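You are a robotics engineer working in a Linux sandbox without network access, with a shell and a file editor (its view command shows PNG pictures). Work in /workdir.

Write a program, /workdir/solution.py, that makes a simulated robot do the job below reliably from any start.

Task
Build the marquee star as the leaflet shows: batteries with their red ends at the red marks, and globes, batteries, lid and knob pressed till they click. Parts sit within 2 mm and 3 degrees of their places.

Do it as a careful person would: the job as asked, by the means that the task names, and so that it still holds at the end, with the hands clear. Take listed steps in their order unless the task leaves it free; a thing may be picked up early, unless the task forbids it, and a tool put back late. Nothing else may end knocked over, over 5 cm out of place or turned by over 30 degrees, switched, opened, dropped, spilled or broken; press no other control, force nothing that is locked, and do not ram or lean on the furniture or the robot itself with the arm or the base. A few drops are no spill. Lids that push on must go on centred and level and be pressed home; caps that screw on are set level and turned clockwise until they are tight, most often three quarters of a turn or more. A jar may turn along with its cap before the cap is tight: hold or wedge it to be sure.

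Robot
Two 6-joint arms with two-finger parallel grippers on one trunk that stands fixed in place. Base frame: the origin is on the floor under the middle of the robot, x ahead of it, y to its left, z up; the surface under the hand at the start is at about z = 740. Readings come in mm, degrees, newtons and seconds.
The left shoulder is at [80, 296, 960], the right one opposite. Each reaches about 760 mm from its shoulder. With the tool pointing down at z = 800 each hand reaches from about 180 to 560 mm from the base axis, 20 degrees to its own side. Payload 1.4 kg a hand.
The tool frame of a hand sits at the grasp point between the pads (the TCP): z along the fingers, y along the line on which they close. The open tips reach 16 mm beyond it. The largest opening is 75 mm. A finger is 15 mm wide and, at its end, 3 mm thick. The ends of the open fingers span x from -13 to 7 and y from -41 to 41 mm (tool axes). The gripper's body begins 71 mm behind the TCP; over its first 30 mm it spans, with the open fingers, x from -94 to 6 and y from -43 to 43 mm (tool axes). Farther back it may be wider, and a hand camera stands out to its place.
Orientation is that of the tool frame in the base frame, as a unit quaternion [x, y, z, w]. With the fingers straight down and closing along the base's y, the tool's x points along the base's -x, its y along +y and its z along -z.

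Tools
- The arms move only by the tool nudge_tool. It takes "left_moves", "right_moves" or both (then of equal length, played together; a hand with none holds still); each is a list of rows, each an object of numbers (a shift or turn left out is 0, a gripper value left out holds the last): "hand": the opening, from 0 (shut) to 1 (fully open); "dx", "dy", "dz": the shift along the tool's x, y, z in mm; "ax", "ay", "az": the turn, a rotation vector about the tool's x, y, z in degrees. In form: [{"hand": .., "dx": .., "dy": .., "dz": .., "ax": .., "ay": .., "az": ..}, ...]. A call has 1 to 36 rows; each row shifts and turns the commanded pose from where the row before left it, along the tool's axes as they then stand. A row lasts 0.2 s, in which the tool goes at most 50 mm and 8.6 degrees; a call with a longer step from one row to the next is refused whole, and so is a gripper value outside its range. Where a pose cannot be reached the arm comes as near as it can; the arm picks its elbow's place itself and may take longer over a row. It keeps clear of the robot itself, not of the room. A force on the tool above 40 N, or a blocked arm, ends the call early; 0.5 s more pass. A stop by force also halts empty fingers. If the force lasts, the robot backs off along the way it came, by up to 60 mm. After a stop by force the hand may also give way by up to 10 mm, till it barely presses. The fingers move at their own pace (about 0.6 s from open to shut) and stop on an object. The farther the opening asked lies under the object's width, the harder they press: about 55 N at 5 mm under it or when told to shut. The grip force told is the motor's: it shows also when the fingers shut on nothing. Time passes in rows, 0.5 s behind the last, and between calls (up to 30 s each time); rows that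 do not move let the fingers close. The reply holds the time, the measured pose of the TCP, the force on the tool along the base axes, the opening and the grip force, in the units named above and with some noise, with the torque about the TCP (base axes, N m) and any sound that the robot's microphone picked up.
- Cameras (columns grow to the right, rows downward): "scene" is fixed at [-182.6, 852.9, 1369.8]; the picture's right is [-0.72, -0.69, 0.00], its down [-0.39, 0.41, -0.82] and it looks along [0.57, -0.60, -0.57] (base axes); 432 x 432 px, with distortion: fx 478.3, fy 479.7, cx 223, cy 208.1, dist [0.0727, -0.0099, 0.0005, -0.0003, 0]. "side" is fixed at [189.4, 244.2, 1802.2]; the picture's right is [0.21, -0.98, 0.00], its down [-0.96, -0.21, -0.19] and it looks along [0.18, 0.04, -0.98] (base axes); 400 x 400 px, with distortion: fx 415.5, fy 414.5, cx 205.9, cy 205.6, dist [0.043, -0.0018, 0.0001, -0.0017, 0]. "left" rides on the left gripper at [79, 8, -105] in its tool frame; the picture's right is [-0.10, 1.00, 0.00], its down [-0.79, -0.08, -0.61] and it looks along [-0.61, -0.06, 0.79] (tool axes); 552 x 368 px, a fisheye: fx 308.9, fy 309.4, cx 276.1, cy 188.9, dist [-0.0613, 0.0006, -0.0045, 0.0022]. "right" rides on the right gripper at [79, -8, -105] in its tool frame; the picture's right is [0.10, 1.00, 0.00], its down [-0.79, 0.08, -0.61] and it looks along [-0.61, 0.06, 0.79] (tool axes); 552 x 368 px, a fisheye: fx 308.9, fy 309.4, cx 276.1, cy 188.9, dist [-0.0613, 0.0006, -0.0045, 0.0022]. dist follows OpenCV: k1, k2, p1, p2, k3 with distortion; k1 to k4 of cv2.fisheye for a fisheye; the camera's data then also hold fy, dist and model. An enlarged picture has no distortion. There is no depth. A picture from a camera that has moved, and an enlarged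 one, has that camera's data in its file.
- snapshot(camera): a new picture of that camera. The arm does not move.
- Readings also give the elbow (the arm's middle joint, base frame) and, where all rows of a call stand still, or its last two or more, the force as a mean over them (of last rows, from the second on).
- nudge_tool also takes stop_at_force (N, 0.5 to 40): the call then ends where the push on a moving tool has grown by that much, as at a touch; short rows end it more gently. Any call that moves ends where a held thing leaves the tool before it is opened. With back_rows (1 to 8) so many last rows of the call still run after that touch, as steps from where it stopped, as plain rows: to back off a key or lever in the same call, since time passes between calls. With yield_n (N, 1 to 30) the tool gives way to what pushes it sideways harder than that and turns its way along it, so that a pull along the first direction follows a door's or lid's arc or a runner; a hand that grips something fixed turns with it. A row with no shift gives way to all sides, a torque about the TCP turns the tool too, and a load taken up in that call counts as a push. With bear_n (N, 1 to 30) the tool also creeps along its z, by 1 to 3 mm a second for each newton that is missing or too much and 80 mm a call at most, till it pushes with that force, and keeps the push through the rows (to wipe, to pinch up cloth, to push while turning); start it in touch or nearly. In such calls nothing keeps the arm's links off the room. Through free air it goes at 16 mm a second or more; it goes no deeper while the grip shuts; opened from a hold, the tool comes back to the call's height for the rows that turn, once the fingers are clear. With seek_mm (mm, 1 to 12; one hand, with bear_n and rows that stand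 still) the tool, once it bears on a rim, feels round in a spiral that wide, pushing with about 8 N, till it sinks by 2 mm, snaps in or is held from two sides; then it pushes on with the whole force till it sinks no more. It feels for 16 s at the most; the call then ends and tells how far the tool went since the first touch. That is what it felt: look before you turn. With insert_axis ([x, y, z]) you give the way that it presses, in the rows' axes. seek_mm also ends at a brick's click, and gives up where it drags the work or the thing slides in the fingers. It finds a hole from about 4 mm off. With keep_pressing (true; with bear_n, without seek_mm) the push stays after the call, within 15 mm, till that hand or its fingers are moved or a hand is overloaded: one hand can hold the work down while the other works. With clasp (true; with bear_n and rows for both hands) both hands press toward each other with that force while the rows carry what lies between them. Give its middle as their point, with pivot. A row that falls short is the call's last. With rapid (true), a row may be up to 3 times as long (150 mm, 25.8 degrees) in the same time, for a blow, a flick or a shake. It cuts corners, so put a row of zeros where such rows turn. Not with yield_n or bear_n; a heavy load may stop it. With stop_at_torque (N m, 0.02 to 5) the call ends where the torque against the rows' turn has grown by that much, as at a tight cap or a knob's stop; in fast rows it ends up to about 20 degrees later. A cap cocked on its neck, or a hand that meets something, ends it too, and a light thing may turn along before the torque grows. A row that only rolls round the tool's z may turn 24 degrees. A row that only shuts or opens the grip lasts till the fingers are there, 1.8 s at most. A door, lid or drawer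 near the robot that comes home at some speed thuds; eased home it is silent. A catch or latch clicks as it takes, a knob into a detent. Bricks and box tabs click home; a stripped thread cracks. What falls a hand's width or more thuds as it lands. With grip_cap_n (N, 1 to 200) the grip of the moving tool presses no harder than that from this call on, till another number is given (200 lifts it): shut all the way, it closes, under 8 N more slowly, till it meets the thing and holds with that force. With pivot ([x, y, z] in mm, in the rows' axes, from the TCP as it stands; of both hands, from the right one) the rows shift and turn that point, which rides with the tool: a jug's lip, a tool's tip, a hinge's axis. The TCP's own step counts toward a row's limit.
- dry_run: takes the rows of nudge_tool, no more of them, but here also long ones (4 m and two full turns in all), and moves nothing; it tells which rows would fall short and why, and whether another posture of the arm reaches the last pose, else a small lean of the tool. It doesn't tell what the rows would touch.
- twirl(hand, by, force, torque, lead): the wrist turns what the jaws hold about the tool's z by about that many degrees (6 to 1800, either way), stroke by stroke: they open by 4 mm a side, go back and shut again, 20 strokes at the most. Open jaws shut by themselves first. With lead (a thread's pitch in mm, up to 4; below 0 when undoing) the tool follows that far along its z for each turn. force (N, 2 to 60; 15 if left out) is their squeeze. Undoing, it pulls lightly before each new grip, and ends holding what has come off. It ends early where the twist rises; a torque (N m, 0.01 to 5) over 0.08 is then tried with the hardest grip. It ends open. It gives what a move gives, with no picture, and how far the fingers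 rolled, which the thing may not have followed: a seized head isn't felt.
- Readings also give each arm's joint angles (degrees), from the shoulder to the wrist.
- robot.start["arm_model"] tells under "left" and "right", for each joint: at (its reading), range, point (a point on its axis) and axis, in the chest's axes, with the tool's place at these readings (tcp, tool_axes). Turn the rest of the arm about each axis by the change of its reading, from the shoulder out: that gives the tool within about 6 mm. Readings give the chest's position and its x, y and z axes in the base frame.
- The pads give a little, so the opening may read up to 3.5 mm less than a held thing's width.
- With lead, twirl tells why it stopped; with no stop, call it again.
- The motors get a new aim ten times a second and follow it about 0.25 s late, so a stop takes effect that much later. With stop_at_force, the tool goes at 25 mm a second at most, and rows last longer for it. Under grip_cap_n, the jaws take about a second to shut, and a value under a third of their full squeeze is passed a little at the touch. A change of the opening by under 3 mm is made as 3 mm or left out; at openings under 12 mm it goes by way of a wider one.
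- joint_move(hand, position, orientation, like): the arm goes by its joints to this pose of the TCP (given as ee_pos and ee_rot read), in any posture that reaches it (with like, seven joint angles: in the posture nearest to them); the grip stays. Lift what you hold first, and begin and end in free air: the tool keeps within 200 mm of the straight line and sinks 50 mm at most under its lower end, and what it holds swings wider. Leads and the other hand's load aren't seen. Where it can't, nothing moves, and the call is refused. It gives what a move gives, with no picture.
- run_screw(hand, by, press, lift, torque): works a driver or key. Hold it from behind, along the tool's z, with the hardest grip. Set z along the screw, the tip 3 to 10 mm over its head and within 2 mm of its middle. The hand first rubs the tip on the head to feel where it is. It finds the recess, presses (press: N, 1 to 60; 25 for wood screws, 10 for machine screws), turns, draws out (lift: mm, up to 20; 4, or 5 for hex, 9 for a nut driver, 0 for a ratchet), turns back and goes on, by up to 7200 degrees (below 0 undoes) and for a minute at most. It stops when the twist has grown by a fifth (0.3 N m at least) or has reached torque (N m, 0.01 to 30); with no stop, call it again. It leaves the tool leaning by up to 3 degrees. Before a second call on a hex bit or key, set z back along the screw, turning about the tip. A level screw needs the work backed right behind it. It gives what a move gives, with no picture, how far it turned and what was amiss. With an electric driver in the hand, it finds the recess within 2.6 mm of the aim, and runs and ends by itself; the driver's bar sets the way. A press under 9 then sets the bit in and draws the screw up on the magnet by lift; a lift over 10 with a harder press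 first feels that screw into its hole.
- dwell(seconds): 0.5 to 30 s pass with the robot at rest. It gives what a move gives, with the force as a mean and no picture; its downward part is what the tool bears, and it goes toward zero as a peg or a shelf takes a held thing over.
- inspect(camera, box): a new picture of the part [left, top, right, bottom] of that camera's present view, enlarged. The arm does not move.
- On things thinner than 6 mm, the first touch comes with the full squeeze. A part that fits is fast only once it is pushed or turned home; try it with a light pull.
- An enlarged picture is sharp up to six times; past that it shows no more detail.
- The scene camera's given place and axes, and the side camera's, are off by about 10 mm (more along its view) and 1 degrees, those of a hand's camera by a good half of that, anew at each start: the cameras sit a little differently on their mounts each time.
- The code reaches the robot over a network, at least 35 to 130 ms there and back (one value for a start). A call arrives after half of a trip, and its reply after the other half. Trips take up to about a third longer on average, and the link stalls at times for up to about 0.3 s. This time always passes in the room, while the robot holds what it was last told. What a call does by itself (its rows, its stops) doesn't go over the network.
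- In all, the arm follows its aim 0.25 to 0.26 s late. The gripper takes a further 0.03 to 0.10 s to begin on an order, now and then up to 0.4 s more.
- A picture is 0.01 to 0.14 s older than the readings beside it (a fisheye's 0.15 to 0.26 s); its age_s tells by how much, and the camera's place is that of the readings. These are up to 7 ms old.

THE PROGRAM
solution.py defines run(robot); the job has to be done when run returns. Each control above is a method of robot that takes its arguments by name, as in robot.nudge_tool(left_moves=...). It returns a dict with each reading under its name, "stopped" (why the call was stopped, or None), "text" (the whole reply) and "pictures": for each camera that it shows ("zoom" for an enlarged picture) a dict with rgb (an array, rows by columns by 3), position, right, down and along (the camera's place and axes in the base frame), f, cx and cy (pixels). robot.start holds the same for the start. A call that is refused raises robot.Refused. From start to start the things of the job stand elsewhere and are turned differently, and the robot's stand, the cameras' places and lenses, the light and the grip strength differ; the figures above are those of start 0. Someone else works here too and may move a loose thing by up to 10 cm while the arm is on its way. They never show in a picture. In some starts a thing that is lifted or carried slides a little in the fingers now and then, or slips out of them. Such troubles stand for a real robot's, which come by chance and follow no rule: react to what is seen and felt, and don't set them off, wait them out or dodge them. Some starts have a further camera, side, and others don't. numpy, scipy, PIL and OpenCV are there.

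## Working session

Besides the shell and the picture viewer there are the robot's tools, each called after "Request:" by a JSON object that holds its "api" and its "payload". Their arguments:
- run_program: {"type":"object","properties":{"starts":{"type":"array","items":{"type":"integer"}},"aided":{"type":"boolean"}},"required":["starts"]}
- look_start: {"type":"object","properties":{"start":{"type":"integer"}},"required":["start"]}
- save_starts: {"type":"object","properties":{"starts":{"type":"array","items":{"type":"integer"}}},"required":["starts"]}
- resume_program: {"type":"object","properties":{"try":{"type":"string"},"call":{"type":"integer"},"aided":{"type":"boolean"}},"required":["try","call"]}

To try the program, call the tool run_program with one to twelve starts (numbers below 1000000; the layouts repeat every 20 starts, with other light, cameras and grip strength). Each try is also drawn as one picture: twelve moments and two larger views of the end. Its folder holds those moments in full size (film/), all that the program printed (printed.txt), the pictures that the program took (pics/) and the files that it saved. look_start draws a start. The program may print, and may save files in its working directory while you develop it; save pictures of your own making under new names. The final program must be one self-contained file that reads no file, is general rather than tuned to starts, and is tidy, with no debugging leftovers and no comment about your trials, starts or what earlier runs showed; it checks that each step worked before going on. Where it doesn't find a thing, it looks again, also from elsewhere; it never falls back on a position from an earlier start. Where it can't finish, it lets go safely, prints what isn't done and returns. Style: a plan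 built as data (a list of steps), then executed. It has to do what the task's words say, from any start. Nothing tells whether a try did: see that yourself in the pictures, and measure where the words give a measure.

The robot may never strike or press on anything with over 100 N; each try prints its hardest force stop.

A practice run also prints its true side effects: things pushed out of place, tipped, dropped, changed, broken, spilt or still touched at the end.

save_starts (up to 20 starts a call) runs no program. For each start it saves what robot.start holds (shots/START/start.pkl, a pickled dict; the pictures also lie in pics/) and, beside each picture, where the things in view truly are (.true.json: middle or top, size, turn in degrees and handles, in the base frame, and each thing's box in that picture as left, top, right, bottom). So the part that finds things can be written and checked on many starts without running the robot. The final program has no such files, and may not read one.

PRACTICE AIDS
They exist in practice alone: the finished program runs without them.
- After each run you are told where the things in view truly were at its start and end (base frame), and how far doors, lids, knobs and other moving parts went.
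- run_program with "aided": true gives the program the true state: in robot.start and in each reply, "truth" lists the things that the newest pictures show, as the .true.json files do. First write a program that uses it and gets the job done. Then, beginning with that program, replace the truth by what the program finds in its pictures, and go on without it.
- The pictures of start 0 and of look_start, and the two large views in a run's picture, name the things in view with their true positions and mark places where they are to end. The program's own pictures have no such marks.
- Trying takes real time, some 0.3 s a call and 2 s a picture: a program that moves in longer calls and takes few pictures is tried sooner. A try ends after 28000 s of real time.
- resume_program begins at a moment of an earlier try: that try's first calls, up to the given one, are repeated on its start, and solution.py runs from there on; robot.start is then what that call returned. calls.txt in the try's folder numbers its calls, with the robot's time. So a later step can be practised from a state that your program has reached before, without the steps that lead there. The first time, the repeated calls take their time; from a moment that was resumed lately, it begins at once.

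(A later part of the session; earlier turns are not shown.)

```bash
cd /workdir && ls && wc -l dev/*.py && cat dev/m9*.py
```

```text
build.py
ca.py
cal1.pkl
cal2.pkl
cb.py
cc.py
cd.py
dev
dev_bak1
dev_bak2
ed.py
ins.py
lg.sh
mont.py
off.py
off_old.py
pics
runs
shots
solution.py
start0
survey.py
t.py
tg.py
tplan.py
tr.sh
v
    86 dev/base.py
    14 dev/e1.py
    24 dev/e2.py
    28 dev/e3.py
    27 dev/e4.py
    42 dev/e5.py
    31 dev/e6.py
    52 dev/harness.py
   100 dev/m1_geom.py
    80 dev/m2_solids.py
   298 dev/m3_vision.py
   134 dev/m4_models.py
    58 dev/m5_kin.py
   224 dev/m6_world.py
   202 dev/m7_arm.py
   321 dev/m8_look.py
   401 dev/m9_build.py
    36 dev/shapes0.py
    24 dev/shapes1.py
    14 dev/x1.py
    28 dev/x2.py
    12 dev/x3.py
    27 dev/x4.py
  2263 total


# ----------------------------------------------------------------------------
# Handling the parts
# ----------------------------------------------------------------------------

PRESSES = (8, 13, 18, 23, 29)


def aligned(kind, tool, held, goal):
    """The tool pose nearest to a given one at which a part, so held, lies at its goal."""
    R = (tool @ held)[:3, :3]
    R = swing(R[:, 2], goal[:3, 2]) @ R
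    if kind.period:
        spin = heading(goal[:3, :3].T @ R[:, 0])
        R = goal[:3, :3] @ rz(spin - wrap(spin, kind.period))
    return pose(goal[:3, 3], R) @ inv(held)


def close(A, B, within):
    return max(norm(A[:3, 3] - B[:3, 3]), turn_between(A, B)) < within


def describe(fit, guess):
    return f'share {fit.share:.2f} length {fit.length:.0f} off {untwist(inv(guess) @ fit.place)}'


class Builder(Bench):
    def move_board(self, place):
        self.board.place = place
        for thing in self.seated():
            thing.place = place @ thing.seat

    def forget(self, thing):
        if thing is not self.board:
            self.things.remove(thing)
        self.lost.append(thing)

    def hover(self, arm, tool, width=None):
        if not close(raised(tool, HOVER), arm.tool, 60):
            arm.trim = 0.0
        self.use(arm).approach(raised(tool, HOVER), 9, self.ground(), width)

    def fit_board(self, arm):
        """Fit the backboard with all that is on it: where it was, or else anywhere near."""
        solids = BOARD.solids + [solid.moved(thing.seat) for thing in self.seated() for solid in thing.kind.solids]
        guess, own = levelled(self.board.place, TABLE), [self.board, *self.seated()]
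        shot = arm.picture(around(apply(guess, BOARD_MARKS), 15))
        fit = self.fit(arm, shot, solids, guess, [6, 6, 3, 0.7, 0.7, 2], 6, own)
        note(f'board {describe(fit, guess)}', fit=fit)
        if fit.share < 0.72 and fit.length > 150:
            shot = arm.picture()
            places = [guess] + [place for _, place in scan(*shot, solids, 360, TABLE, 'table', hand_mask(arm), 4)]
            wide = max((self.fit(arm, shot, solids, place, [20, 20, 3, 0.7, 0.7, 8], 20, own) for place in places
                        if norm(place[:3, 3] - guess[:3, 3]) < 150), key=lambda fit: fit.support)
            note(f'board widely {describe(wide, guess)}', fit=wide)
            if wide.share > max(fit.share + 0.1, 0.7) and wide.length > 300:
                shot = arm.picture(around(apply(wide.place, BOARD_MARKS), 15))
                fit = self.fit(arm, shot, solids, wide.place, [4, 4, 3, 0.7, 0.7, 2], 4, own)
        return fit

    def sight_board(self, arm):
        fit = self.fit_board(arm)
        if fit.length > 150:
            if fit.share < 0.6:
                self.forget(self.board)
                raise Trouble('the backboard is not where it was')
            self.move_board(fit.place)

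    def find_board(self):
        for arm, rank in itertools.product(self.arms, (0, 15)):
            joints = lookouts(arm, self.ground())
            seen = sights(arm, joints, around(apply(self.board.place, BOARD_MARKS), 60)).mean(1)
            self.use(arm).travel(joints[np.argsort(-seen)[rank]], self.ground(), OPEN)
            fit = self.fit_board(arm)
            if fit.share > 0.65 and fit.length > 400:
                return self.move_board(fit.place)
        raise Trouble('the backboard is not in sight')

    def find_lost(self):
        """Look for each lost thing from where the hands are, then round where it was last, then everywhere."""
        while self.lost:
            thing = self.lost.pop()
            if thing is self.board:
                self.find_board()
                continue
            arm = min(self.arms, key=lambda arm: norm(arm.tool[:3, 3] - thing.position))
            self.examine(arm, [thing.kind])
            self.search([thing.kind], thing.position[:2], (60, 60), 3)
            self.search([thing.kind], thing.position[:2], (200, 250), 5)

    def sight_part(self, arm, part, reach):
        """A part can only lie at certain heights; what it seems to lie off from them is the arm's error."""
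        view, _ = arm.picture(around(apply(part.place, part.kind.points), reach + 6))
        guess = part.place
        for _ in range(2):
            fit = self.fit_resting(arm, (view, arm.camera), part.kind, guess, reach, [part])
            error = 0.0 if self.on_board(fit.place[:3, 3]) else self.level(part.kind, fit.place) - fit.place[2, 3]
            note(f'sight {part.kind.name} {describe(fit, part.place)} at {fit.place[:3, 3]} axis {fit.place[:3, 2]} error {error:.1f} hue {fit.hue_miss:.2f}', fit=fit)
            if fit.share < 0.5 or abs(arm.trim + error) > 10:
                break
            arm.trim, guess, reach = arm.trim + error, raised(fit.place, error), 3
            fit.place = guess
            if abs(error) < 2.5:
                break
        if not convincing(part.kind, fit, expected=True):
            self.forget(part)
            raise Trouble(f'the {part.kind.name} is not where it was')
        part.place, part.necks = fit.place, fit.necks

    def sight_load(self, arm, seat=None, depth=1.5):
        """See how the part sits in the fingers, and in the same picture just where its seat is.

        Its distance from the camera is hard to see; depth tells by how much that may be off (mm).
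        """
        part, _ = arm.load
        kind, guess = part.kind, part.place
        points = apply(guess, kind.points)
        shot = arm.picture(around(points if seat is None else np.r_[points, apply(self.board.place @ seat, kind.points)], 6))
        axes = swing(arm.tool[:3, 2], guess[:3, 3] - arm.camera[:3, 3]) @ arm.tool[:3, :3]
        fit = self.fit(arm, shot, kind.solids, guess, [1.5, 0.6, depth if kind.small else 1.5, 2, 5, 2], 5, [part], axes)
        note(f'held {kind.name} {describe(fit, guess)} in tool {(inv(arm.tool) @ fit.place)[:3, 3]}', fit=fit)
        if fit.share < 0.65:
            pads = arm.tool @ pose([0, 0, 11])
            slipped = max((self.fit(arm, shot, kind.solids, raised(pads @ pose(R=ry(angle)) @ inv(pads) @ guess, -drop),
                                    [4, 1, 3, 4, 12, 4], 6, [part], axes) for angle in (-20, 0, 20) for drop in (0, 6)),
                          key=lambda fit: fit.support)
            note(f'slipped? {describe(slipped, guess)}', fit=slipped)
            fit = slipped if slipped.share > fit.share + 0.15 else fit
        if fit.share < 0.45:
            raise Trouble(f'the {kind.name} is not in the hand as it should be')
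        part.place, arm.load = fit.place, (part, inv(fit.place) @ arm.tool)
        if seat is not None and kind.small:
            fit = self.fit(arm, shot, BOARD.solids, self.board.place, [1, 1, 0.3, 0.1, 0.1, 0.3], 2.5, [self.board])
            note(f'seat {describe(fit, self.board.place)}', fit=fit)
            if fit.share > 0.6:
                self.move_board(fit.place)

    def pick(self, part, leg):
        """Tells whether the part was taken; it is not if a close look calls for another plan."""
        arm, kind, take = leg.arm, part.kind, leg.take
        arm.failures.append(take)
        for reach in (9, 4, 4):
            self.hover(arm, take, leg.width + 25)
            self.sight_part(arm, part, reach)
            planned, take = take, aligned(kind, take, inv(leg.grasp), part.place)
            cost = strain(arm, take, leg.width + SLACK, Ground([t for t in self.things if t is not part]))
            note(f'take changes by {untwist(inv(planned) @ take)} cost {cost:.1f}')
            if np.isinf(cost) or turn_between(leg.take, take) > 25:
                return False
            if close(planned, take, 9):
                break
        arm.settle(take, HOVER, 1.5, (0, 0, 12), leg.width + SLACK, again=12)
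        grasp = inv(part.place) @ arm.tool @ pose([0, (inv(arm.tool) @ take)[1, 3], 0])
        arm.grip(0)
        note(f'gripped width {arm.width} for {leg.width} miss {arm.miss(take)} force {arm.force}')
        if abs(arm.width + 1 - leg.width) > 3.5 or arm.width < EMPTY:
            raise Trouble(f'the fingers did not get hold of the {kind.name}')
        arm.failures.pop()
        arm.load, part.origin = (part, grasp), arm.tool
        arm.plumb(HOVER)
        note(f'lifted width {arm.width} force {arm.force}')
        return True

    def let_go(self, arm):
        arm.load = None
        arm.grip(arm.width + 1.5 + SLACK)
        arm.plumb(HOVER)

    def lower(self, arm, put):
        """From above a tool pose, bring the part down till it rests on something, and let it go."""
        part, grasp = arm.load
        point = inv(grasp)[:3, 3]
        arm.settle(raised(put, 7), HOVER - 7, 2.5, point, tries=2)
        arm.touch()
        note(f'set down miss {arm.miss(put, point)} force {arm.force}')
        self.let_go(arm)
        if part.kind in GLOBES:
            if part.place[2, 2] > 0.9:
                part.place = pose(part.position - NECK_END * (part.place[:3, 2] - UP))
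            part.necks = 10 * np.exp(16 * (AXES @ part.place[:3, 2] - 1))
        if not self.on_board(part.position):
            part.place[2, 3] = self.level(part.kind, part.place)

    def set_down(self, leg):
        """Leave the part on its way, turned as nearly as can be as the next leg needs it."""
        arm, goal = leg.arm, leg.put @ inv(leg.grasp)
        self.hover(arm, leg.put)
        self.sight_load(arm)
        part, held = arm.load[0], inv(arm.load[1])
        change = untwist(inv(leg.put) @ aligned(part.kind, leg.put, held, goal))
        options = [pose(goal[:3, 3], leg.put[:3, :3] @ turn(share * change[3:])) @ pose(-held[:3, 3])
                   for share in (1, 0.7, 0.35, 0)]
        costs = strain(arm, np.array(options), leg.width + SLACK, self.ground())
        note(f'set-down changes by {change} costs {costs} tilt {angle_between(goal[:3, 2], UP):.0f}')
        self.lower(arm, options[np.argmin(np.minimum(costs, 99) + [3.1, 4, 5, 3 + 3 * np.isfinite(costs).any()])])

    def press(self, arm, point, forces):
        """Push down harder and harder till a click is heard."""
        clicks = arm.clicks
        for force in forces:
            arm.bear(-force * UP, point)
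            note(f'press {force}: clicks {arm.clicks - clicks} z {apply(arm.tool, point)[2]:.1f} force {arm.force} width {arm.width}')
            if arm.clicks > clicks:
                arm.bear(-(force + 3) * UP, point, 1)
                break
        arm.bear(0 * UP, point)

    def line_up(self, leg, step, put, height, depth):
        """From a height, bring the part to just above where it goes in. Gives the tool's pose at the seat."""
        arm, kind, clear = leg.arm, step.kind, step.kind.entry + 4
        for look in range(4):
            self.sight_load(arm, step.seat, 0.3 if look else depth)
            held = inv(arm.load[1])
            planned, put = put, aligned(kind, put, held, self.board.place @ step.seat)
            foot = apply(held, [0, 0, kind.points[:, 2].min()])
            cost = strain(arm, raised(put, step.loose), leg.width + SLACK, self.ground())
            note(f'put changes by {untwist(inv(planned) @ put)} cost {cost:.1f} miss {arm.miss(put, foot)} turn {turn_between(arm.tool, put):.1f}')
            if np.isinf(cost) and not close(leg.put, put, 7):
                raise Trouble(f'the {kind.name} sits awkwardly in the hand')
            if look and norm(arm.miss(put, foot)[:2]) < 0.5 + 0.3 * look and turn_between(arm.tool, put) < 1.5:
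                break
            arm.settle(raised(put, clear), 8 if look else max(height - clear, 8), 0.7, foot)
        return put, foot

    def insert(self, leg, step):
        """Bring the part home; if it comes to rest on a rim, feel for the way in or lift it and aim anew."""
        arm, put, kind = leg.arm, leg.put, step.kind
        part, _ = arm.load
        self.hover(arm, put)
        self.sight_board(arm)
        for attempt in range(4):
            put, foot = self.line_up(leg, step, put, 0 if attempt else HOVER, 0.3 if attempt else 1.5)
            clicks = arm.clicks
            arm.plumb(step.loose - arm.miss(put, foot)[2] - 4 * (not step.loose))
            note(f'down miss {arm.miss(put, foot)} force {arm.force}')
            if step.loose:
                return
            arm.bear(-4 * UP, foot, 2)
            height = arm.miss(put, foot)[2]
            note(f'bear miss {arm.miss(put, foot)} force {arm.force}')
            if kind.small and height > 0.55 * kind.entry and arm.clicks == clicks:
                arm.seek(17)
                note(f'sought miss {arm.miss(put, foot)} force {arm.force}')
            low = arm.miss(put, foot)[2] < max(0.55 * kind.entry, height - 2.5)
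            if step.clicks and low and arm.clicks == clicks:
                self.press(arm, foot, PRESSES[:3 + attempt])
            arm.bear(0 * UP, foot, 2)
            note(f'relaxed miss {arm.miss(put, foot)} force {arm.force}')
            if arm.clicks > clicks or (not step.clicks and (low or attempt > 1)):
                return
            arm.plumb(kind.entry + 8 - arm.miss(put, foot)[2])
            if kind.small and not low:
                arm.load = part, inv(slid(part.place, arm.camera, np.clip(kind.entry - 1 - height, -3, 3))) @ arm.tool
                part.place = arm.tool @ inv(arm.load[1])
            self.sight_board(arm)
        arm.failures.append(leg.put)
        raise Trouble(f'the {kind.name} does not go in')

    def sight_seat(self, arm, part, step, height=0.0):
        """Look at a part that was just let go. Gives how far it lies from its seat, across and in height."""
        arm.approach(arm.tool, 9, width=OPEN)
        self.sight_board(arm)
        seat = aligned(part.kind, part.place, np.eye(4), self.board.place @ step.seat)
        guess, across = raised(seat, height), 1.5 if part.kind.small else 3
        shot = arm.picture(around(apply(guess, part.kind.points), 14))
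        fit = self.fit(arm, shot, part.kind.solids, guess, [across, across, 4, 4, 4, 4], 6, [part])
        note(f'check {part.kind.name} {describe(fit, seat)}', fit=fit)
        if fit.share < 0.5:
            self.forget(part)
            raise Trouble(f'the {part.kind.name} is not at its seat')
        part.place, off = fit.place, inv(seat) @ fit.place
        return norm(off[:2, 3]), np.abs((apply(off, part.kind.points) - part.kind.points)[:, 2]).max()

    def push_home(self, arm, part, step):
        """Press a battery that lies on its clips down with the shut fingertips."""
        across, _ = self.sight_seat(arm, part, step, step.loose)
        if across > 5:
            raise Trouble('the battery lies beside its slot')
        top, tips = pose(apply(part.place, [0, 0, 7.1]), arm.tool[:3, :3]) @ pose([0, 0, -16]), (0, 0, 16)
        arm.settle(raised(top, 4), HOVER - 4, 1, tips, 0)
        arm.plumb(-6)
        self.press(arm, tips, PRESSES)
        arm.plumb(HOVER)

    def finish(self, leg, step):
        arm, (part, _) = leg.arm, leg.arm.load
        clicks = arm.clicks
        self.insert(leg, step)
        self.let_go(arm)
        if step.loose and arm.clicks == clicks:
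            self.push_home(arm, part, step)
        if step.clicks and arm.clicks > clicks:
            part.seat = aligned(part.kind, inv(self.board.place) @ part.place, np.eye(4), step.seat)
            self.move_board(self.board.place)
            return
        across, height = self.sight_seat(arm, part, step)
        if across > 2 or height > (2 if step.clicks else 3.5):
            arm.failures.append(leg.put)
            raise Trouble(f'the {part.kind.name} lies {across:.1f} mm beside and {height:.1f} mm above its seat')
        part.seat = levelled(inv(self.board.place) @ part.place, step.seat[2, 3])

    def clear_hands(self):
        """After trouble: put back what is still held, and get the hands up."""
        for arm in self.arms:
            if arm.load and arm.width < EMPTY:
                self.forget(arm.load[0])
                arm.load = None
            low = self.ground().gaps(arm.tool[None], hand_points(arm.width), (10,))[0][0] < 18
            if low and not arm.load:
                self.let_go(arm)
            elif arm.load:
                arm.plumb(HOVER * (0.2 + 0.8 * low))
                self.hover(arm, arm.load[0].origin)
                self.lower(arm, arm.load[0].origin)

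    def advance(self, step):
        """Carry a part one leg of its way. Tells whether the step is done."""
        self.clear_hands()
        self.find_lost()
        if not self.loose(step.kind):
            self.search([step.kind], self.board.position[:2], (220, 450), 10)
        if not self.loose(step.kind):
            raise Trouble(f'no {step.kind.name} is in sight')
        seat = self.board.place @ step.seat
        part, leg = min(((part, first_leg(self.arms, self.things, part, seat, step.loose)) for part in self.loose(step.kind)),
                        key=lambda choice: choice[1].cost - 10 * self.on_board(choice[0].position))
        note(f'LEG {step.title}: {leg.arm.name} cost {leg.cost:.1f} last {leg.last} w {leg.width} take {leg.take[:3, 3]} z {leg.take[:3, 2]} put {leg.put[:3, 3]} z {leg.put[:3, 2]}')
        if not np.isfinite(leg.cost):
            self.forget(part)
            raise Trouble(f'no hand can get at the {step.kind.name}')
        if step.kind is LINER:
            self.hover(leg.arm, leg.put, OPEN)
            self.sight_board(leg.arm)
        if not self.pick(part, leg):
            return False
        if leg.last:
            self.finish(leg, step)
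        else:
            self.set_down(leg)
        return leg.last

    def carry_out(self, step):
        for _ in range(14):
            try:
                if self.advance(step):
                    return
            except Trouble as trouble:
                print(f'{step.title}: {trouble}')
        raise Trouble('it takes too many tries')

    def withdraw(self):
        for _ in range(3):
            try:
                self.clear_hands()
                return self.use(None)
            except Trouble as trouble:
                print(f'withdrawing: {trouble}')


# ----------------------------------------------------------------------------
# The plan, in the leaflet's order. Seats are given in the backboard's frame
# ----------------------------------------------------------------------------

@dataclass
class Step:
    """A part with a loose height is let go that high above its seat, and then pushed home with the fingertips."""
    title: str
    kind: Kind
    seat: np.ndarray
    clicks: bool = True
    loose: float = 0.0


PLAN = [
    Step('glitter liner over the sockets', LINER, pose([0, 0, 11.4]), clicks=False),
    Step('rim round the liner', RIM, pose([0, 0, 5]), clicks=False),
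    Step('white globe at the top', WHITE_GLOBE, pose([*SOCKETS[0], 31.5])),
    Step('pink globe on the left', PINK_GLOBE, pose([*SOCKETS[1], 31.5])),
    Step('pink globe on the right', PINK_GLOBE, pose([*SOCKETS[2], 31.5])),
    Step('white globe at the lower left', WHITE_GLOBE, pose([*SOCKETS[3], 31.5])),
    Step('white globe at the lower right', WHITE_GLOBE, pose([*SOCKETS[4], 31.5])),
    Step('middle battery', BATTERY, pose([*SLOTS[1], 14.5]), loose=8),
    Step('upper battery', BATTERY, pose([*SLOTS[0], 14.5]), loose=8),
    Step('lower battery', BATTERY, pose([*SLOTS[2], 14.5]), loose=8),
    Step('battery lid', LID, pose([*SLOTS[1], 16])),
    Step('dimmer knob', KNOB, pose([*SHAFT, 11.2])),
]


def run(robot):
    builder, to_do = Builder(robot), list(PLAN)
    try:
        builder.survey()
        while to_do:
            builder.carry_out(to_do[0])
            print(f'done: {to_do.pop(0).title}')
    except Trouble as trouble:
        print(f'stopped, because {trouble}')
        print('not done: ' + ', '.join(step.title for step in to_do))
    builder.withdraw()
```

```bash
cd /workdir && cat dev/m6*.py
```

```text
# ----------------------------------------------------------------------------
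# What is known of the things, and how the hand can get at them
# ----------------------------------------------------------------------------

HOVER = 40.0
SLACK = 9.0         # how much wider than a part the fingers open


def grasps(width, spots, depths, leans=range(-36, 37, 6)):
    """Tool poses in a part's frame: each spot (a pose) lies between the pads, a depth beyond the TCP."""
    return [(width, spot @ pose(R=ry(lean) @ DOWN) @ pose([0, 0, -depth]))
            for spot in spots for depth in depths for lean in leans]


def spun(at, angles):
    return np.array([pose(at, rz(angle)) for angle in angles])


def wall_spots():
    notch = polar(55.5, 54)
    walls = [unit(polar(104.5, 54 + k) - notch) for k in (-36, 36)]
    return [spot for wall in walls for along in (20, 28)
            for spot in spun([*(notch + along * wall), 20], heading(wall) + np.array([0, 180]))]


class Kind:
    """period is the turn about z after which it looks the same, 0 for round things; rest the height of its origin
    over what it lies on; entry the height over its seat at which it begins to go in."""

    def __init__(self, name, solids, period=360, rest=0.0, entry=0.0, holds=()):
        self.name, self.solids, self.period, self.rest, self.entry = name, solids, period, rest, entry
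        self.widths, self.grasps = (np.array([hold[k] for hold in holds]) for k in (0, 1))
        self.twins = spun((0, 0, 0), np.arange(0, 360, period or 10))
        self.points = np.concatenate([solid.points for solid in solids])
        self.radius = np.linalg.norm(self.points[:, :2], axis=1).max()
        self.small = self.radius < 60


BOARD = Kind('backboard', backboard())
TRAY = Kind('tray', tray(), 180)
HOLDERS = Kind('holders', holders())
STAND = Kind('stand', stand())
LEAFLET = Kind('leaflet', leaflet())
SHIRT = Kind('shirt', shirt(), 180)
FAR_HALF = Kind('far half', [Solid([(x, y, z) for x, z in ((470, 0), (850, 0), (600, 270), (850, 270))
                                    for y in (-300, 650)], 'white')])
LINER = Kind('liner', liner(), 72, entry=13, holds=grasps(24, spun((0, 0, 12), range(0, 72, 12)), [11]))
RIM = Kind('rim', rim(), 72, entry=9.5, holds=grasps(3.6, wall_spots(), [10]))
GLOBES = PINK_GLOBE, WHITE_GLOBE = [
    Kind(f'{paint} globe', globe(paint), 0, 12.3, 8, grasps(24.6, [np.eye(4)], [9, 12], range(-120, 121, 5)))
    for paint in ('pink', 'white')]
BATTERY = Kind('battery', battery(), 360, 7.1, 8.5,
               grasps(50, spun((0, 0, 0), (90, 270)), [12]) + grasps(14.2, spun((0, 0, 0), (0, 180)), [12.5]))
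LID = Kind('lid', lid(), 180, entry=6,
           holds=grasps(6, spun((0, 0, 15), [0]), [12, 14]) + grasps(26, spun((0, 0, 15), [90]), [12, 14]))
KNOB = Kind('knob', knob(), 0, entry=9, holds=grasps(18, spun((0, 0, 10), [0]), [10, 13]))
SUPPORTS = (BOARD, TRAY)


class Thing:
    """seat is its pose on the backboard once it is built in, origin the tool's pose when it was last picked up;
    necks tells for a globe how likely each direction of its axis is."""

    def __init__(self, kind, place):
        self.kind, self.place, self.seat, self.origin, self.necks = kind, place, None, None, np.zeros(1)

    @property
    def position(self):
        return self.place[:3, 3]

    @property
    def body(self):
        return self.kind.solids, self.place


def cells(points):
    """Indices into the height map, which has a cell for each square millimetre."""
    index = np.clip(np.rint(points[..., :2] - WORKTOP[0]), 0, WORKTOP[1] - WORKTOP[0] - 1).astype(np.int32)
    return index[..., 0], index[..., 1]


@functools.lru_cache(64)
def relief(kind, place_bytes):
    """The heights of a thing's solids, each with the window of the height map that it covers."""
    place, patches = np.frombuffer(place_bytes).reshape(4, 4), []
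    for solid in kind.solids:
        window = tuple(slice(max(i.min() - 1, 0), i.max() + 1) for i in cells(apply(place, solid.points)))
        x, y = np.mgrid[window]
        eyes = apply(inv(place), np.stack([x + WORKTOP[0, 0], y + WORKTOP[0, 1], np.full(x.shape, 2e3)], -1))
        patches.append((window, 2e3 - solid.depths(eyes, -place[2, :3])))
    return patches


def disc(radius):
    return (np.hypot(*np.mgrid[-radius:radius + 1, -radius:radius + 1]) <= radius + 0.3).astype(np.uint8)


class Ground:
    """The height of whatever stands on the table."""

    def __init__(self, things):
        self.heights = {0: np.full((WORKTOP[1] - WORKTOP[0]).astype(int), TABLE, np.float32)}
        for thing in things:
            for window, heights in relief(thing.kind, thing.place.tobytes()):
                self.heights[0][window] = np.maximum(self.heights[0][window], heights)

    def under(self, points, margin=0):
        if margin not in self.heights:
            self.heights[margin] = cv2.dilate(self.heights[0], disc(margin))
        return self.heights[margin][cells(points)]

    def gaps(self, tools, points, margins):
        """For each margin and tool pose, how high the tool's points pass over what lies within that margin."""
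        placed = points @ tools[:, :3, :3].transpose(0, 2, 1) + tools[:, None, :3, 3]
        return [(placed[..., 2] - self.under(placed, margin)).min(1) for margin in margins]


def body_gap(tools, points):
    """How far the tool's points stay from the robot's own stand and shoulders."""
    x, y, z = np.moveaxis(points @ tools[:, :3, :3].transpose(0, 2, 1) + tools[:, None, :3, 3], -1, 0)
    return np.minimum(np.maximum(x - 161, z - 860), np.hypot(x - 60, np.abs(y) - 300) - 44).min(1)


def strain(arm, tools, width, ground, spare=0.0):
    """How awkward each tool pose is; inf where the arm can't take it or the hand would hit something.

    A plan keeps something to spare for the corrections that come with a closer look.
    """
    flat, points = tools.reshape(-1, 4, 4), hand_points(width)
    costs, tilt = np.full(len(flat), np.inf), np.degrees(np.arccos(np.clip(-flat[:, 2, 2], -1, 1)))
    left = np.flatnonzero((tilt < 56 - 5 * spare) & (np.abs(flat[:, 2, 1]) < 0.3 - 0.1 * spare))
    if len(left):
        joints = arm.joints_for(flat[left])
        room = np.minimum(arm.room(joints), arm.room(arm.joints_for(raised(flat[left], HOVER + 12))))
        left, joints, room = (a[room.min(1) > 5 * spare - 2] for a in (left, joints, room))
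    if len(left):
        tight, loose = ground.gaps(flat[left], points, (1, 5))
        wide, = ground.gaps(flat[left], points[points[:, 2] < -25], (8,))
        own = np.minimum(body_gap(tool_at(arm.name, joints - arm.bias), points[::3]), body_gap(flat[left], points[::3]) + 7)
        cost = ((tilt[left] / 35) ** 2 + 8 * np.abs(flat[left, 2, 1]) + 2 * (np.maximum(1 - room / 20, 0) ** 2).sum(1)
                + (np.maximum(62 - joints[:, 2], 0) / 12) ** 2
                + 0.25 * np.clip(4 - loose, 0, 10) + 0.15 * np.clip(8 - wide, 0, 15) + 0.15 * np.maximum(15 - own, 0))
        costs[left] = np.where((tight > 2 * spare - 0.5) & (own > 3 * spare - 3), cost, np.inf)
        for tool in arm.failures:
            costs[left] += 3 * (np.abs((flat[left] - tool)[:, :3] / [0.2, 0.2, 0.2, 15]).max((1, 2)) < 1)
    return costs.reshape(tools.shape[:-2])


def free_spots(things, kind, ground):
    """Level places with room for a part, on a tray or on the table between the trays and the backboard."""
    supports = [apply(t.place, t.kind.points)[:, :2] for t in things if t.kind in SUPPORTS]
    sides = ConvexHull(np.concatenate(supports)).equations
    grid = np.mgrid[150:650:6, -350:350:6].reshape(2, -1).T
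    grid = grid[(grid @ sides[:, :2].T + sides[:, 2]).max(1) < -kind.radius]
    floor, room = ground.under(grid), np.zeros(len(grid))
    for level in (TABLE, TABLE + FELT):
        flat = (np.abs(ground.heights[0] - level) < 1).astype(np.uint8)
        room = np.maximum(room, cv2.distanceTransform(flat, cv2.DIST_L2, 5)[cells(grid)])
    spots = []
    for i in np.argsort(-room):
        if room[i] > np.linalg.norm(kind.points, axis=1).max() + 3 and all(norm(grid[i] - spot[:2]) > 45 for spot in spots):
            spots.append(np.array([*grid[i], floor[i]]))
    return spots


def resting_places(kind, spots):
    if kind in GLOBES:
        attitudes = [pose([0, 0, 17.6])] + [pose([0, 0, kind.rest], rz(yaw) @ ry(90)) for yaw in range(0, 360, 45)]
    else:
        attitudes = spun((0, 0, kind.rest), np.arange(0, kind.period or 1, 30))
    return [pose(spot) @ attitude for spot in spots for attitude in attitudes]


@dataclass
class Leg:
    """One carry: the arm takes the part at one tool pose and lets it go at another, for good if it is the last."""
    arm: object
    width: float
    grasp: np.ndarray
    take: np.ndarray
    put: np.ndarray
    last: bool
    cost: float


def first_leg(arms, things, part, seat, above):
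    """The first leg of the easiest way to bring a part to its seat, by way of places where it is set down."""
    kind, ground = part.kind, Ground([t for t in things if t is not part])

    def holds(place, above=0.0):
        tools = place @ kind.twins[:, None] @ kind.grasps
        costs = np.zeros((len(arms), *tools.shape[:2]))
        for (a, arm), width in itertools.product(enumerate(arms), set(kind.widths)):
            alike = kind.widths == width
            costs[a][:, alike] = strain(arm, raised(tools[:, alike], above), width + SLACK, ground, 1)
        return costs.min(1), tools[costs.argmin(1), np.arange(len(kind.grasps))]

    def set_downs(place, costs, tools):
        """A globe that is let go leaning a little rocks upright by itself."""
        if kind not in GLOBES or place[2, 2] < 0.9:
            return costs, tools
        depths, ways = np.linalg.norm(kind.grasps[:, :3, 3], axis=1), kind.grasps[:, :3, 2]
        lean = np.degrees(np.arccos(np.clip(ways @ ways.T, -1, 1)))
        extra = np.where((lean < 21) & (np.abs(depths - depths[:, None]) < 0.1), (lean / 14) ** 2, np.inf)
        total = costs[:, None] + extra
        return total.min(2), np.take_along_axis(tools, total.argmin(2)[..., None, None], 1)

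    (start, takes), (end, puts) = holds(part.place), holds(seat, above)
    total, last = start + 1.5 * end, True
    if total.min() > 4 and np.isfinite(start).any() and kind.small:
        places = resting_places(kind, free_spots(things, kind, ground))
        again = [holds(place) for place in places]
        down = [set_downs(place, *hold) for place, hold in zip(places, again)]
        taking, putting = (np.array([costs.ravel() for costs, _ in table]) for table in (again, down))
        remaining = 3 + (taking + 1.5 * end.ravel()).min(1) if places else []
        onward = [3 + (costs + putting + remaining[:, None]).min() for costs in taking]
        for place, (costs, tools), rest in zip(places, down, np.minimum(remaining, onward)):
            by_way = start + costs + rest + 0.003 * norm(place[:3, 3] - part.position)
            if by_way.min() < total.min():
                total, puts, last = by_way, tools, False
    a, g = np.unravel_index(total.argmin(), total.shape)
    return Leg(arms[a], kind.widths[g], kind.grasps[g], takes[a, g], puts[a, g], last, total[a, g])
```

```bash
cd /workdir && cat dev/m7*.py
```

```text
# ----------------------------------------------------------------------------
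# An arm. Its joints are soft and stick, so rows are worked out joint by joint
# ----------------------------------------------------------------------------

OPEN, EMPTY = 75.0, 1.0
DEAD_BAND = np.array([0.25, 0.65, 0.4, 0.35, 0.38, 0.35])      # degrees that a moving joint trails its aim
STIFFNESS = np.array([1200, 1100, 1200, 400, 200, 200])        # N mm a degree
LIFT = np.array([0, -1, 0, 1, 0, 0])
PARKED = np.array([-55, 5, 105, 70, 90, 0])


class Trouble(Exception):
    """Something did not go as planned; the step begins again with a look."""


def camera_of(picture):
    axes = np.array([picture[axis] for axis in ('right', 'down', 'along')]).T
    return pose(picture['position'], Rotation.from_matrix(axes).as_matrix())


class Arm:
    """bias is what the true joint angles have over their readings, shift how far the whole arm then lies off,
    trim what its height errs beyond that where it is now, and mount the camera's pose in the tool's frame."""

    def __init__(self, robot, name):
        self.robot, self.name, self.bias, self.shift, self.load = robot, name, np.zeros(6), np.zeros(3), None
        self.sightings, self.fingertips, self.failures, self.trim, self.clicks = [], [], [], 0.0, 0
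        self.read(robot.start)
        self.aim = self.readings.copy()
        self.lens = View(robot.start['pictures'][name])
        self.mount = self.told_mount = inv(self.tool) @ camera_of(robot.start['pictures'][name])

    @property
    def joints(self):
        return self.readings + self.bias

    @property
    def tool(self):
        return self.tool_at(self.joints)

    @property
    def camera(self):
        return self.tool @ self.mount

    def tool_at(self, joints):
        return shifted(tool_at(self.name, joints), self.shift + self.trim * UP)

    def joints_for(self, tool):
        return joints_for(self.name, shifted(tool, -self.shift - self.trim * UP))

    def room(self, joints):
        return np.minimum(joints - JOINT_LIMITS[0], JOINT_LIMITS[1] - joints) - np.abs(self.bias)

    def read(self, reply):
        angles = np.delete(reply[f'{self.name}_joint angles'], 2)
        J, miss = jacobian(self.name, angles), reply[f'{self.name}_ee_pos'] - tool_at(self.name, angles)[:3, 3]
        self.readings = angles + J.T @ np.linalg.solve(J @ J.T + 11 * np.eye(3), miss) + sag(angles)
        self.width = reply[f'{self.name}_width']
        self.force = np.array(reply.get(f'{self.name}_mean force', reply[f'{self.name}_wrist_force']))
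        if self.load:
            part, grasp = self.load
            part.place = self.tool @ inv(grasp)

    def call(self, control, **arguments):
        try:
            reply = getattr(self.robot, control)(**arguments)
        except self.robot.Refused as refusal:
            raise Trouble(f'a call was refused: {refusal}') from refusal
        self.clicks += 'snap' in reply['text'].partition('heard:')[2] or 'click' in reply['text'].partition('heard:')[2]
        return reply

    def follow(self, path, width=None):
        """Play one row for each set of joint angles."""
        if self.room(np.array(path)).min() < min(self.room(self.joints).min(), 0) - 6:
            raise Trouble('the arm cannot reach there')
        aims = np.vstack([self.aim, np.array(path) - self.bias])
        rows = [dict(zip(('dx', 'dy', 'dz', 'ax', 'ay', 'az'), untwist(inv(a) @ b).tolist()))
                for a, b in itertools.pairwise(tool_at(self.name, aims - sag(aims)))]
        if width is not None:
            rows[0]['hand'] = float(np.clip(width / OPEN, 0, 1))
        for first in range(0, len(rows), 36):
            reply = self.call('nudge_tool', **{f'{self.name}_moves': rows[first:first + 36]})
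            self.read(reply)
            if reply['stopped'] or 'out of reach' in reply['text']:
                self.aim = self.readings.copy()
                raise Trouble(reply['stopped'] or 'the arm fell short')
        self.aim = aims[-1]

    def hold(self, rows=2, width=None):
        self.follow([self.aim + self.bias] * rows, width)

    def steps(self, corners, pace):
        """Rows from the present aim through some joint angles, none longer than pace (mm)."""
        path = []
        for a, b in itertools.pairwise([self.aim + self.bias, *corners]):
            tools = self.tool_at(np.linspace(a, b, 9))
            longest = max(max(norm(B[:3, 3] - A[:3, 3]), 5.5 * turn_between(A, B)) for A, B in itertools.pairwise(tools))
            path += list(np.linspace(a, b, int(np.ceil(8 * longest / pace - 0.01)) + 1)[1:])
        return path

    def way(self, goal, ground):
        """Rows to some joint angles by the lowest arch that clears everything."""
        points = hand_points(self.width)
        if self.load:
            part, grasp = self.load
            points = np.r_[points, apply(inv(grasp), part.kind.points)]
        arches = []
        for lift in (0, 2, 4, 7, 10, 14, 20, 28):
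            corners = [self.joints, self.joints + lift * LIFT, goal + lift * LIFT, goal]
            tools = self.tool_at(np.concatenate([np.linspace(a, b, n) for (a, b), n in
                                                 zip(itertools.pairwise(corners), (4, 60, 4))]))
            gaps, = ground.gaps(tools, points, (14,))
            slack = [gaps[end] + 0.3 * np.linalg.norm(tools[:, :3, 3] - tools[end, :3, 3], axis=1) for end in (0, -1)]
            arches.append((max((np.minimum(np.minimum(*slack), 20) - 4 - gaps).max(), 0), lift, corners))
            if arches[-1][0] == 0:
                break
        return self.steps(min(arches, key=lambda arch: arch[:2])[2][1:], 30 if self.load else 44)

    def travel(self, goal, ground, width=None):
        self.trim = 0.0
        self.follow(self.way(goal, ground) + [goal] * 3, width)
        self.aim = self.readings + np.clip(self.aim - self.readings, -DEAD_BAND, DEAD_BAND)

    def descent(self, tool, height):
        """The joint angles along a plumb line down to a pose, and the lead that keeps the joints moving there."""
        heights = np.r_[np.arange(height, 9, -9), np.arange(min(height, 9), 0, -3), 0]
        line = self.joints_for(np.array([raised(tool, h) for h in heights]))
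        side = np.where(self.joints_for(raised(tool, 4)) - line[-1] > 1e-6, -1, 1)
        return line, side * DEAD_BAND

    def approach(self, tool, height, ground=None, width=None):
        """Come down on a pose from a height, with a run-up, so that each joint always arrives from the same side."""
        line, lead = self.descent(tool, height)
        run_up = line[-1] - np.sign(lead) * np.maximum(np.sign(lead) * (line[-1] - line[0]), 0.6)
        path = self.way(run_up - lead, ground) if ground else self.steps([run_up - lead], 20)
        path += [run_up - lead, run_up + lead, (run_up + line[0]) / 2 + lead, *(line + lead), line[-1] + lead]
        self.follow(path + [path[-1]], width)
        lag = self.aim - self.readings - lead
        self.aim = self.aim - (1.0 if ground else 0.6) * lag

    def miss(self, tool, point=(0, 0, 0)):
        """By how much a point that rides with the tool is off from where it would be at that pose."""
        return apply(self.tool, point) - apply(tool, point)

    def settle(self, tool, height, within, point=(0, 0, 0), width=None, again=8, tries=5):
        """Approach a pose till the hand has come to rest close enough to it."""
        for attempt in range(tries):
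            self.approach(tool, height if attempt == 0 else again, width=width)
            miss = self.miss(tool, point)
            note(f'   settle {attempt} {miss} turn {turn_between(self.tool, tool):.2f}')
            if max(norm(miss[:2]), 0.5 * abs(miss[2])) < within * (1 + 0.25 * attempt):
                return
        if norm(miss) > 4:
            raise Trouble('the hand does not get to its place')

    def plumb(self, height, width=None):
        """Go straight up or down from where the hand is."""
        start, moved = self.joints, np.array([0, 1, 1, 1, 0, 0], bool)
        heights = np.linspace(0, 1, int(abs(height) / 6) + 3) ** (1.5 if height > 0 else 1) * height
        line = self.joints_for(np.array([raised(self.tool, h) for h in heights]))
        lead = np.sign(line[1] - start) * DEAD_BAND
        path = np.where(moved, line + lead, self.aim + self.bias)
        self.follow([*self.steps([path[0]], 20), *path[1:], path[-1]], width)

    def touch(self):
        """Go on down in short steps till the hand no longer follows."""
        for _ in range(5):
            before = self.tool[2, 3]
            self.plumb(-7)
            note(f'   touch {before - self.tool[2, 3]:.1f} force {self.force}')
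            if before - self.tool[2, 3] < 3:
                return

    def seek(self, force):
        """Feel round for the hole under what the hand holds, and push it in."""
        self.read(self.call('nudge_tool', **{f'{self.name}_moves': [{}] * 3}, bear_n=force, seek_mm=4,
                            insert_axis=(-self.tool[2, :3]).tolist()))
        self.aim = self.readings.copy()

    def bear(self, force, point=(0, 0, 0), rows=4):
        """Push with a force (N, base axes) at a point that rides with the tool, or relax if it is nought."""
        ends = apply(self.tool, point), *(apply(T, point) for T in self.tool_at(self.joints + 0.01 * np.eye(6)))
        torques = (np.array(ends[1:]) - ends[0]) @ force / np.radians(0.01)
        goal = self.joints + torques / STIFFNESS + DEAD_BAND * np.tanh(torques / STIFFNESS / DEAD_BAND)
        self.follow([*np.linspace(self.aim + self.bias, goal, rows + 1)[1:], goal, goal])

    def grip(self, width):
        self.hold(5, width)

    def picture(self, points=None):
        """A picture from the hand, enlarged on some points if given, and its camera's pose."""
        if points is None:
            return View(self.call('snapshot', camera=self.name)['pictures'][self.name]), self.camera
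        pixels = self.lens.project(apply(inv(self.camera), points))
        low, high = (np.clip(end, 0, self.lens.size) for end in (pixels.min(0), pixels.max(0)))
        least = 45 * self.lens.focal[0] / norm(np.mean(points, 0) - self.camera[:3, 3])
        half = np.clip(max((high - low).max() / 2, least), 46, self.lens.size / 2)
        middle = np.clip((low + high) / 2, half, self.lens.size - half)
        box = np.r_[middle - half, middle + half].astype(int).tolist()
        return View(self.call('inspect', camera=self.name, box=box)['pictures']['zoom']), self.camera
```

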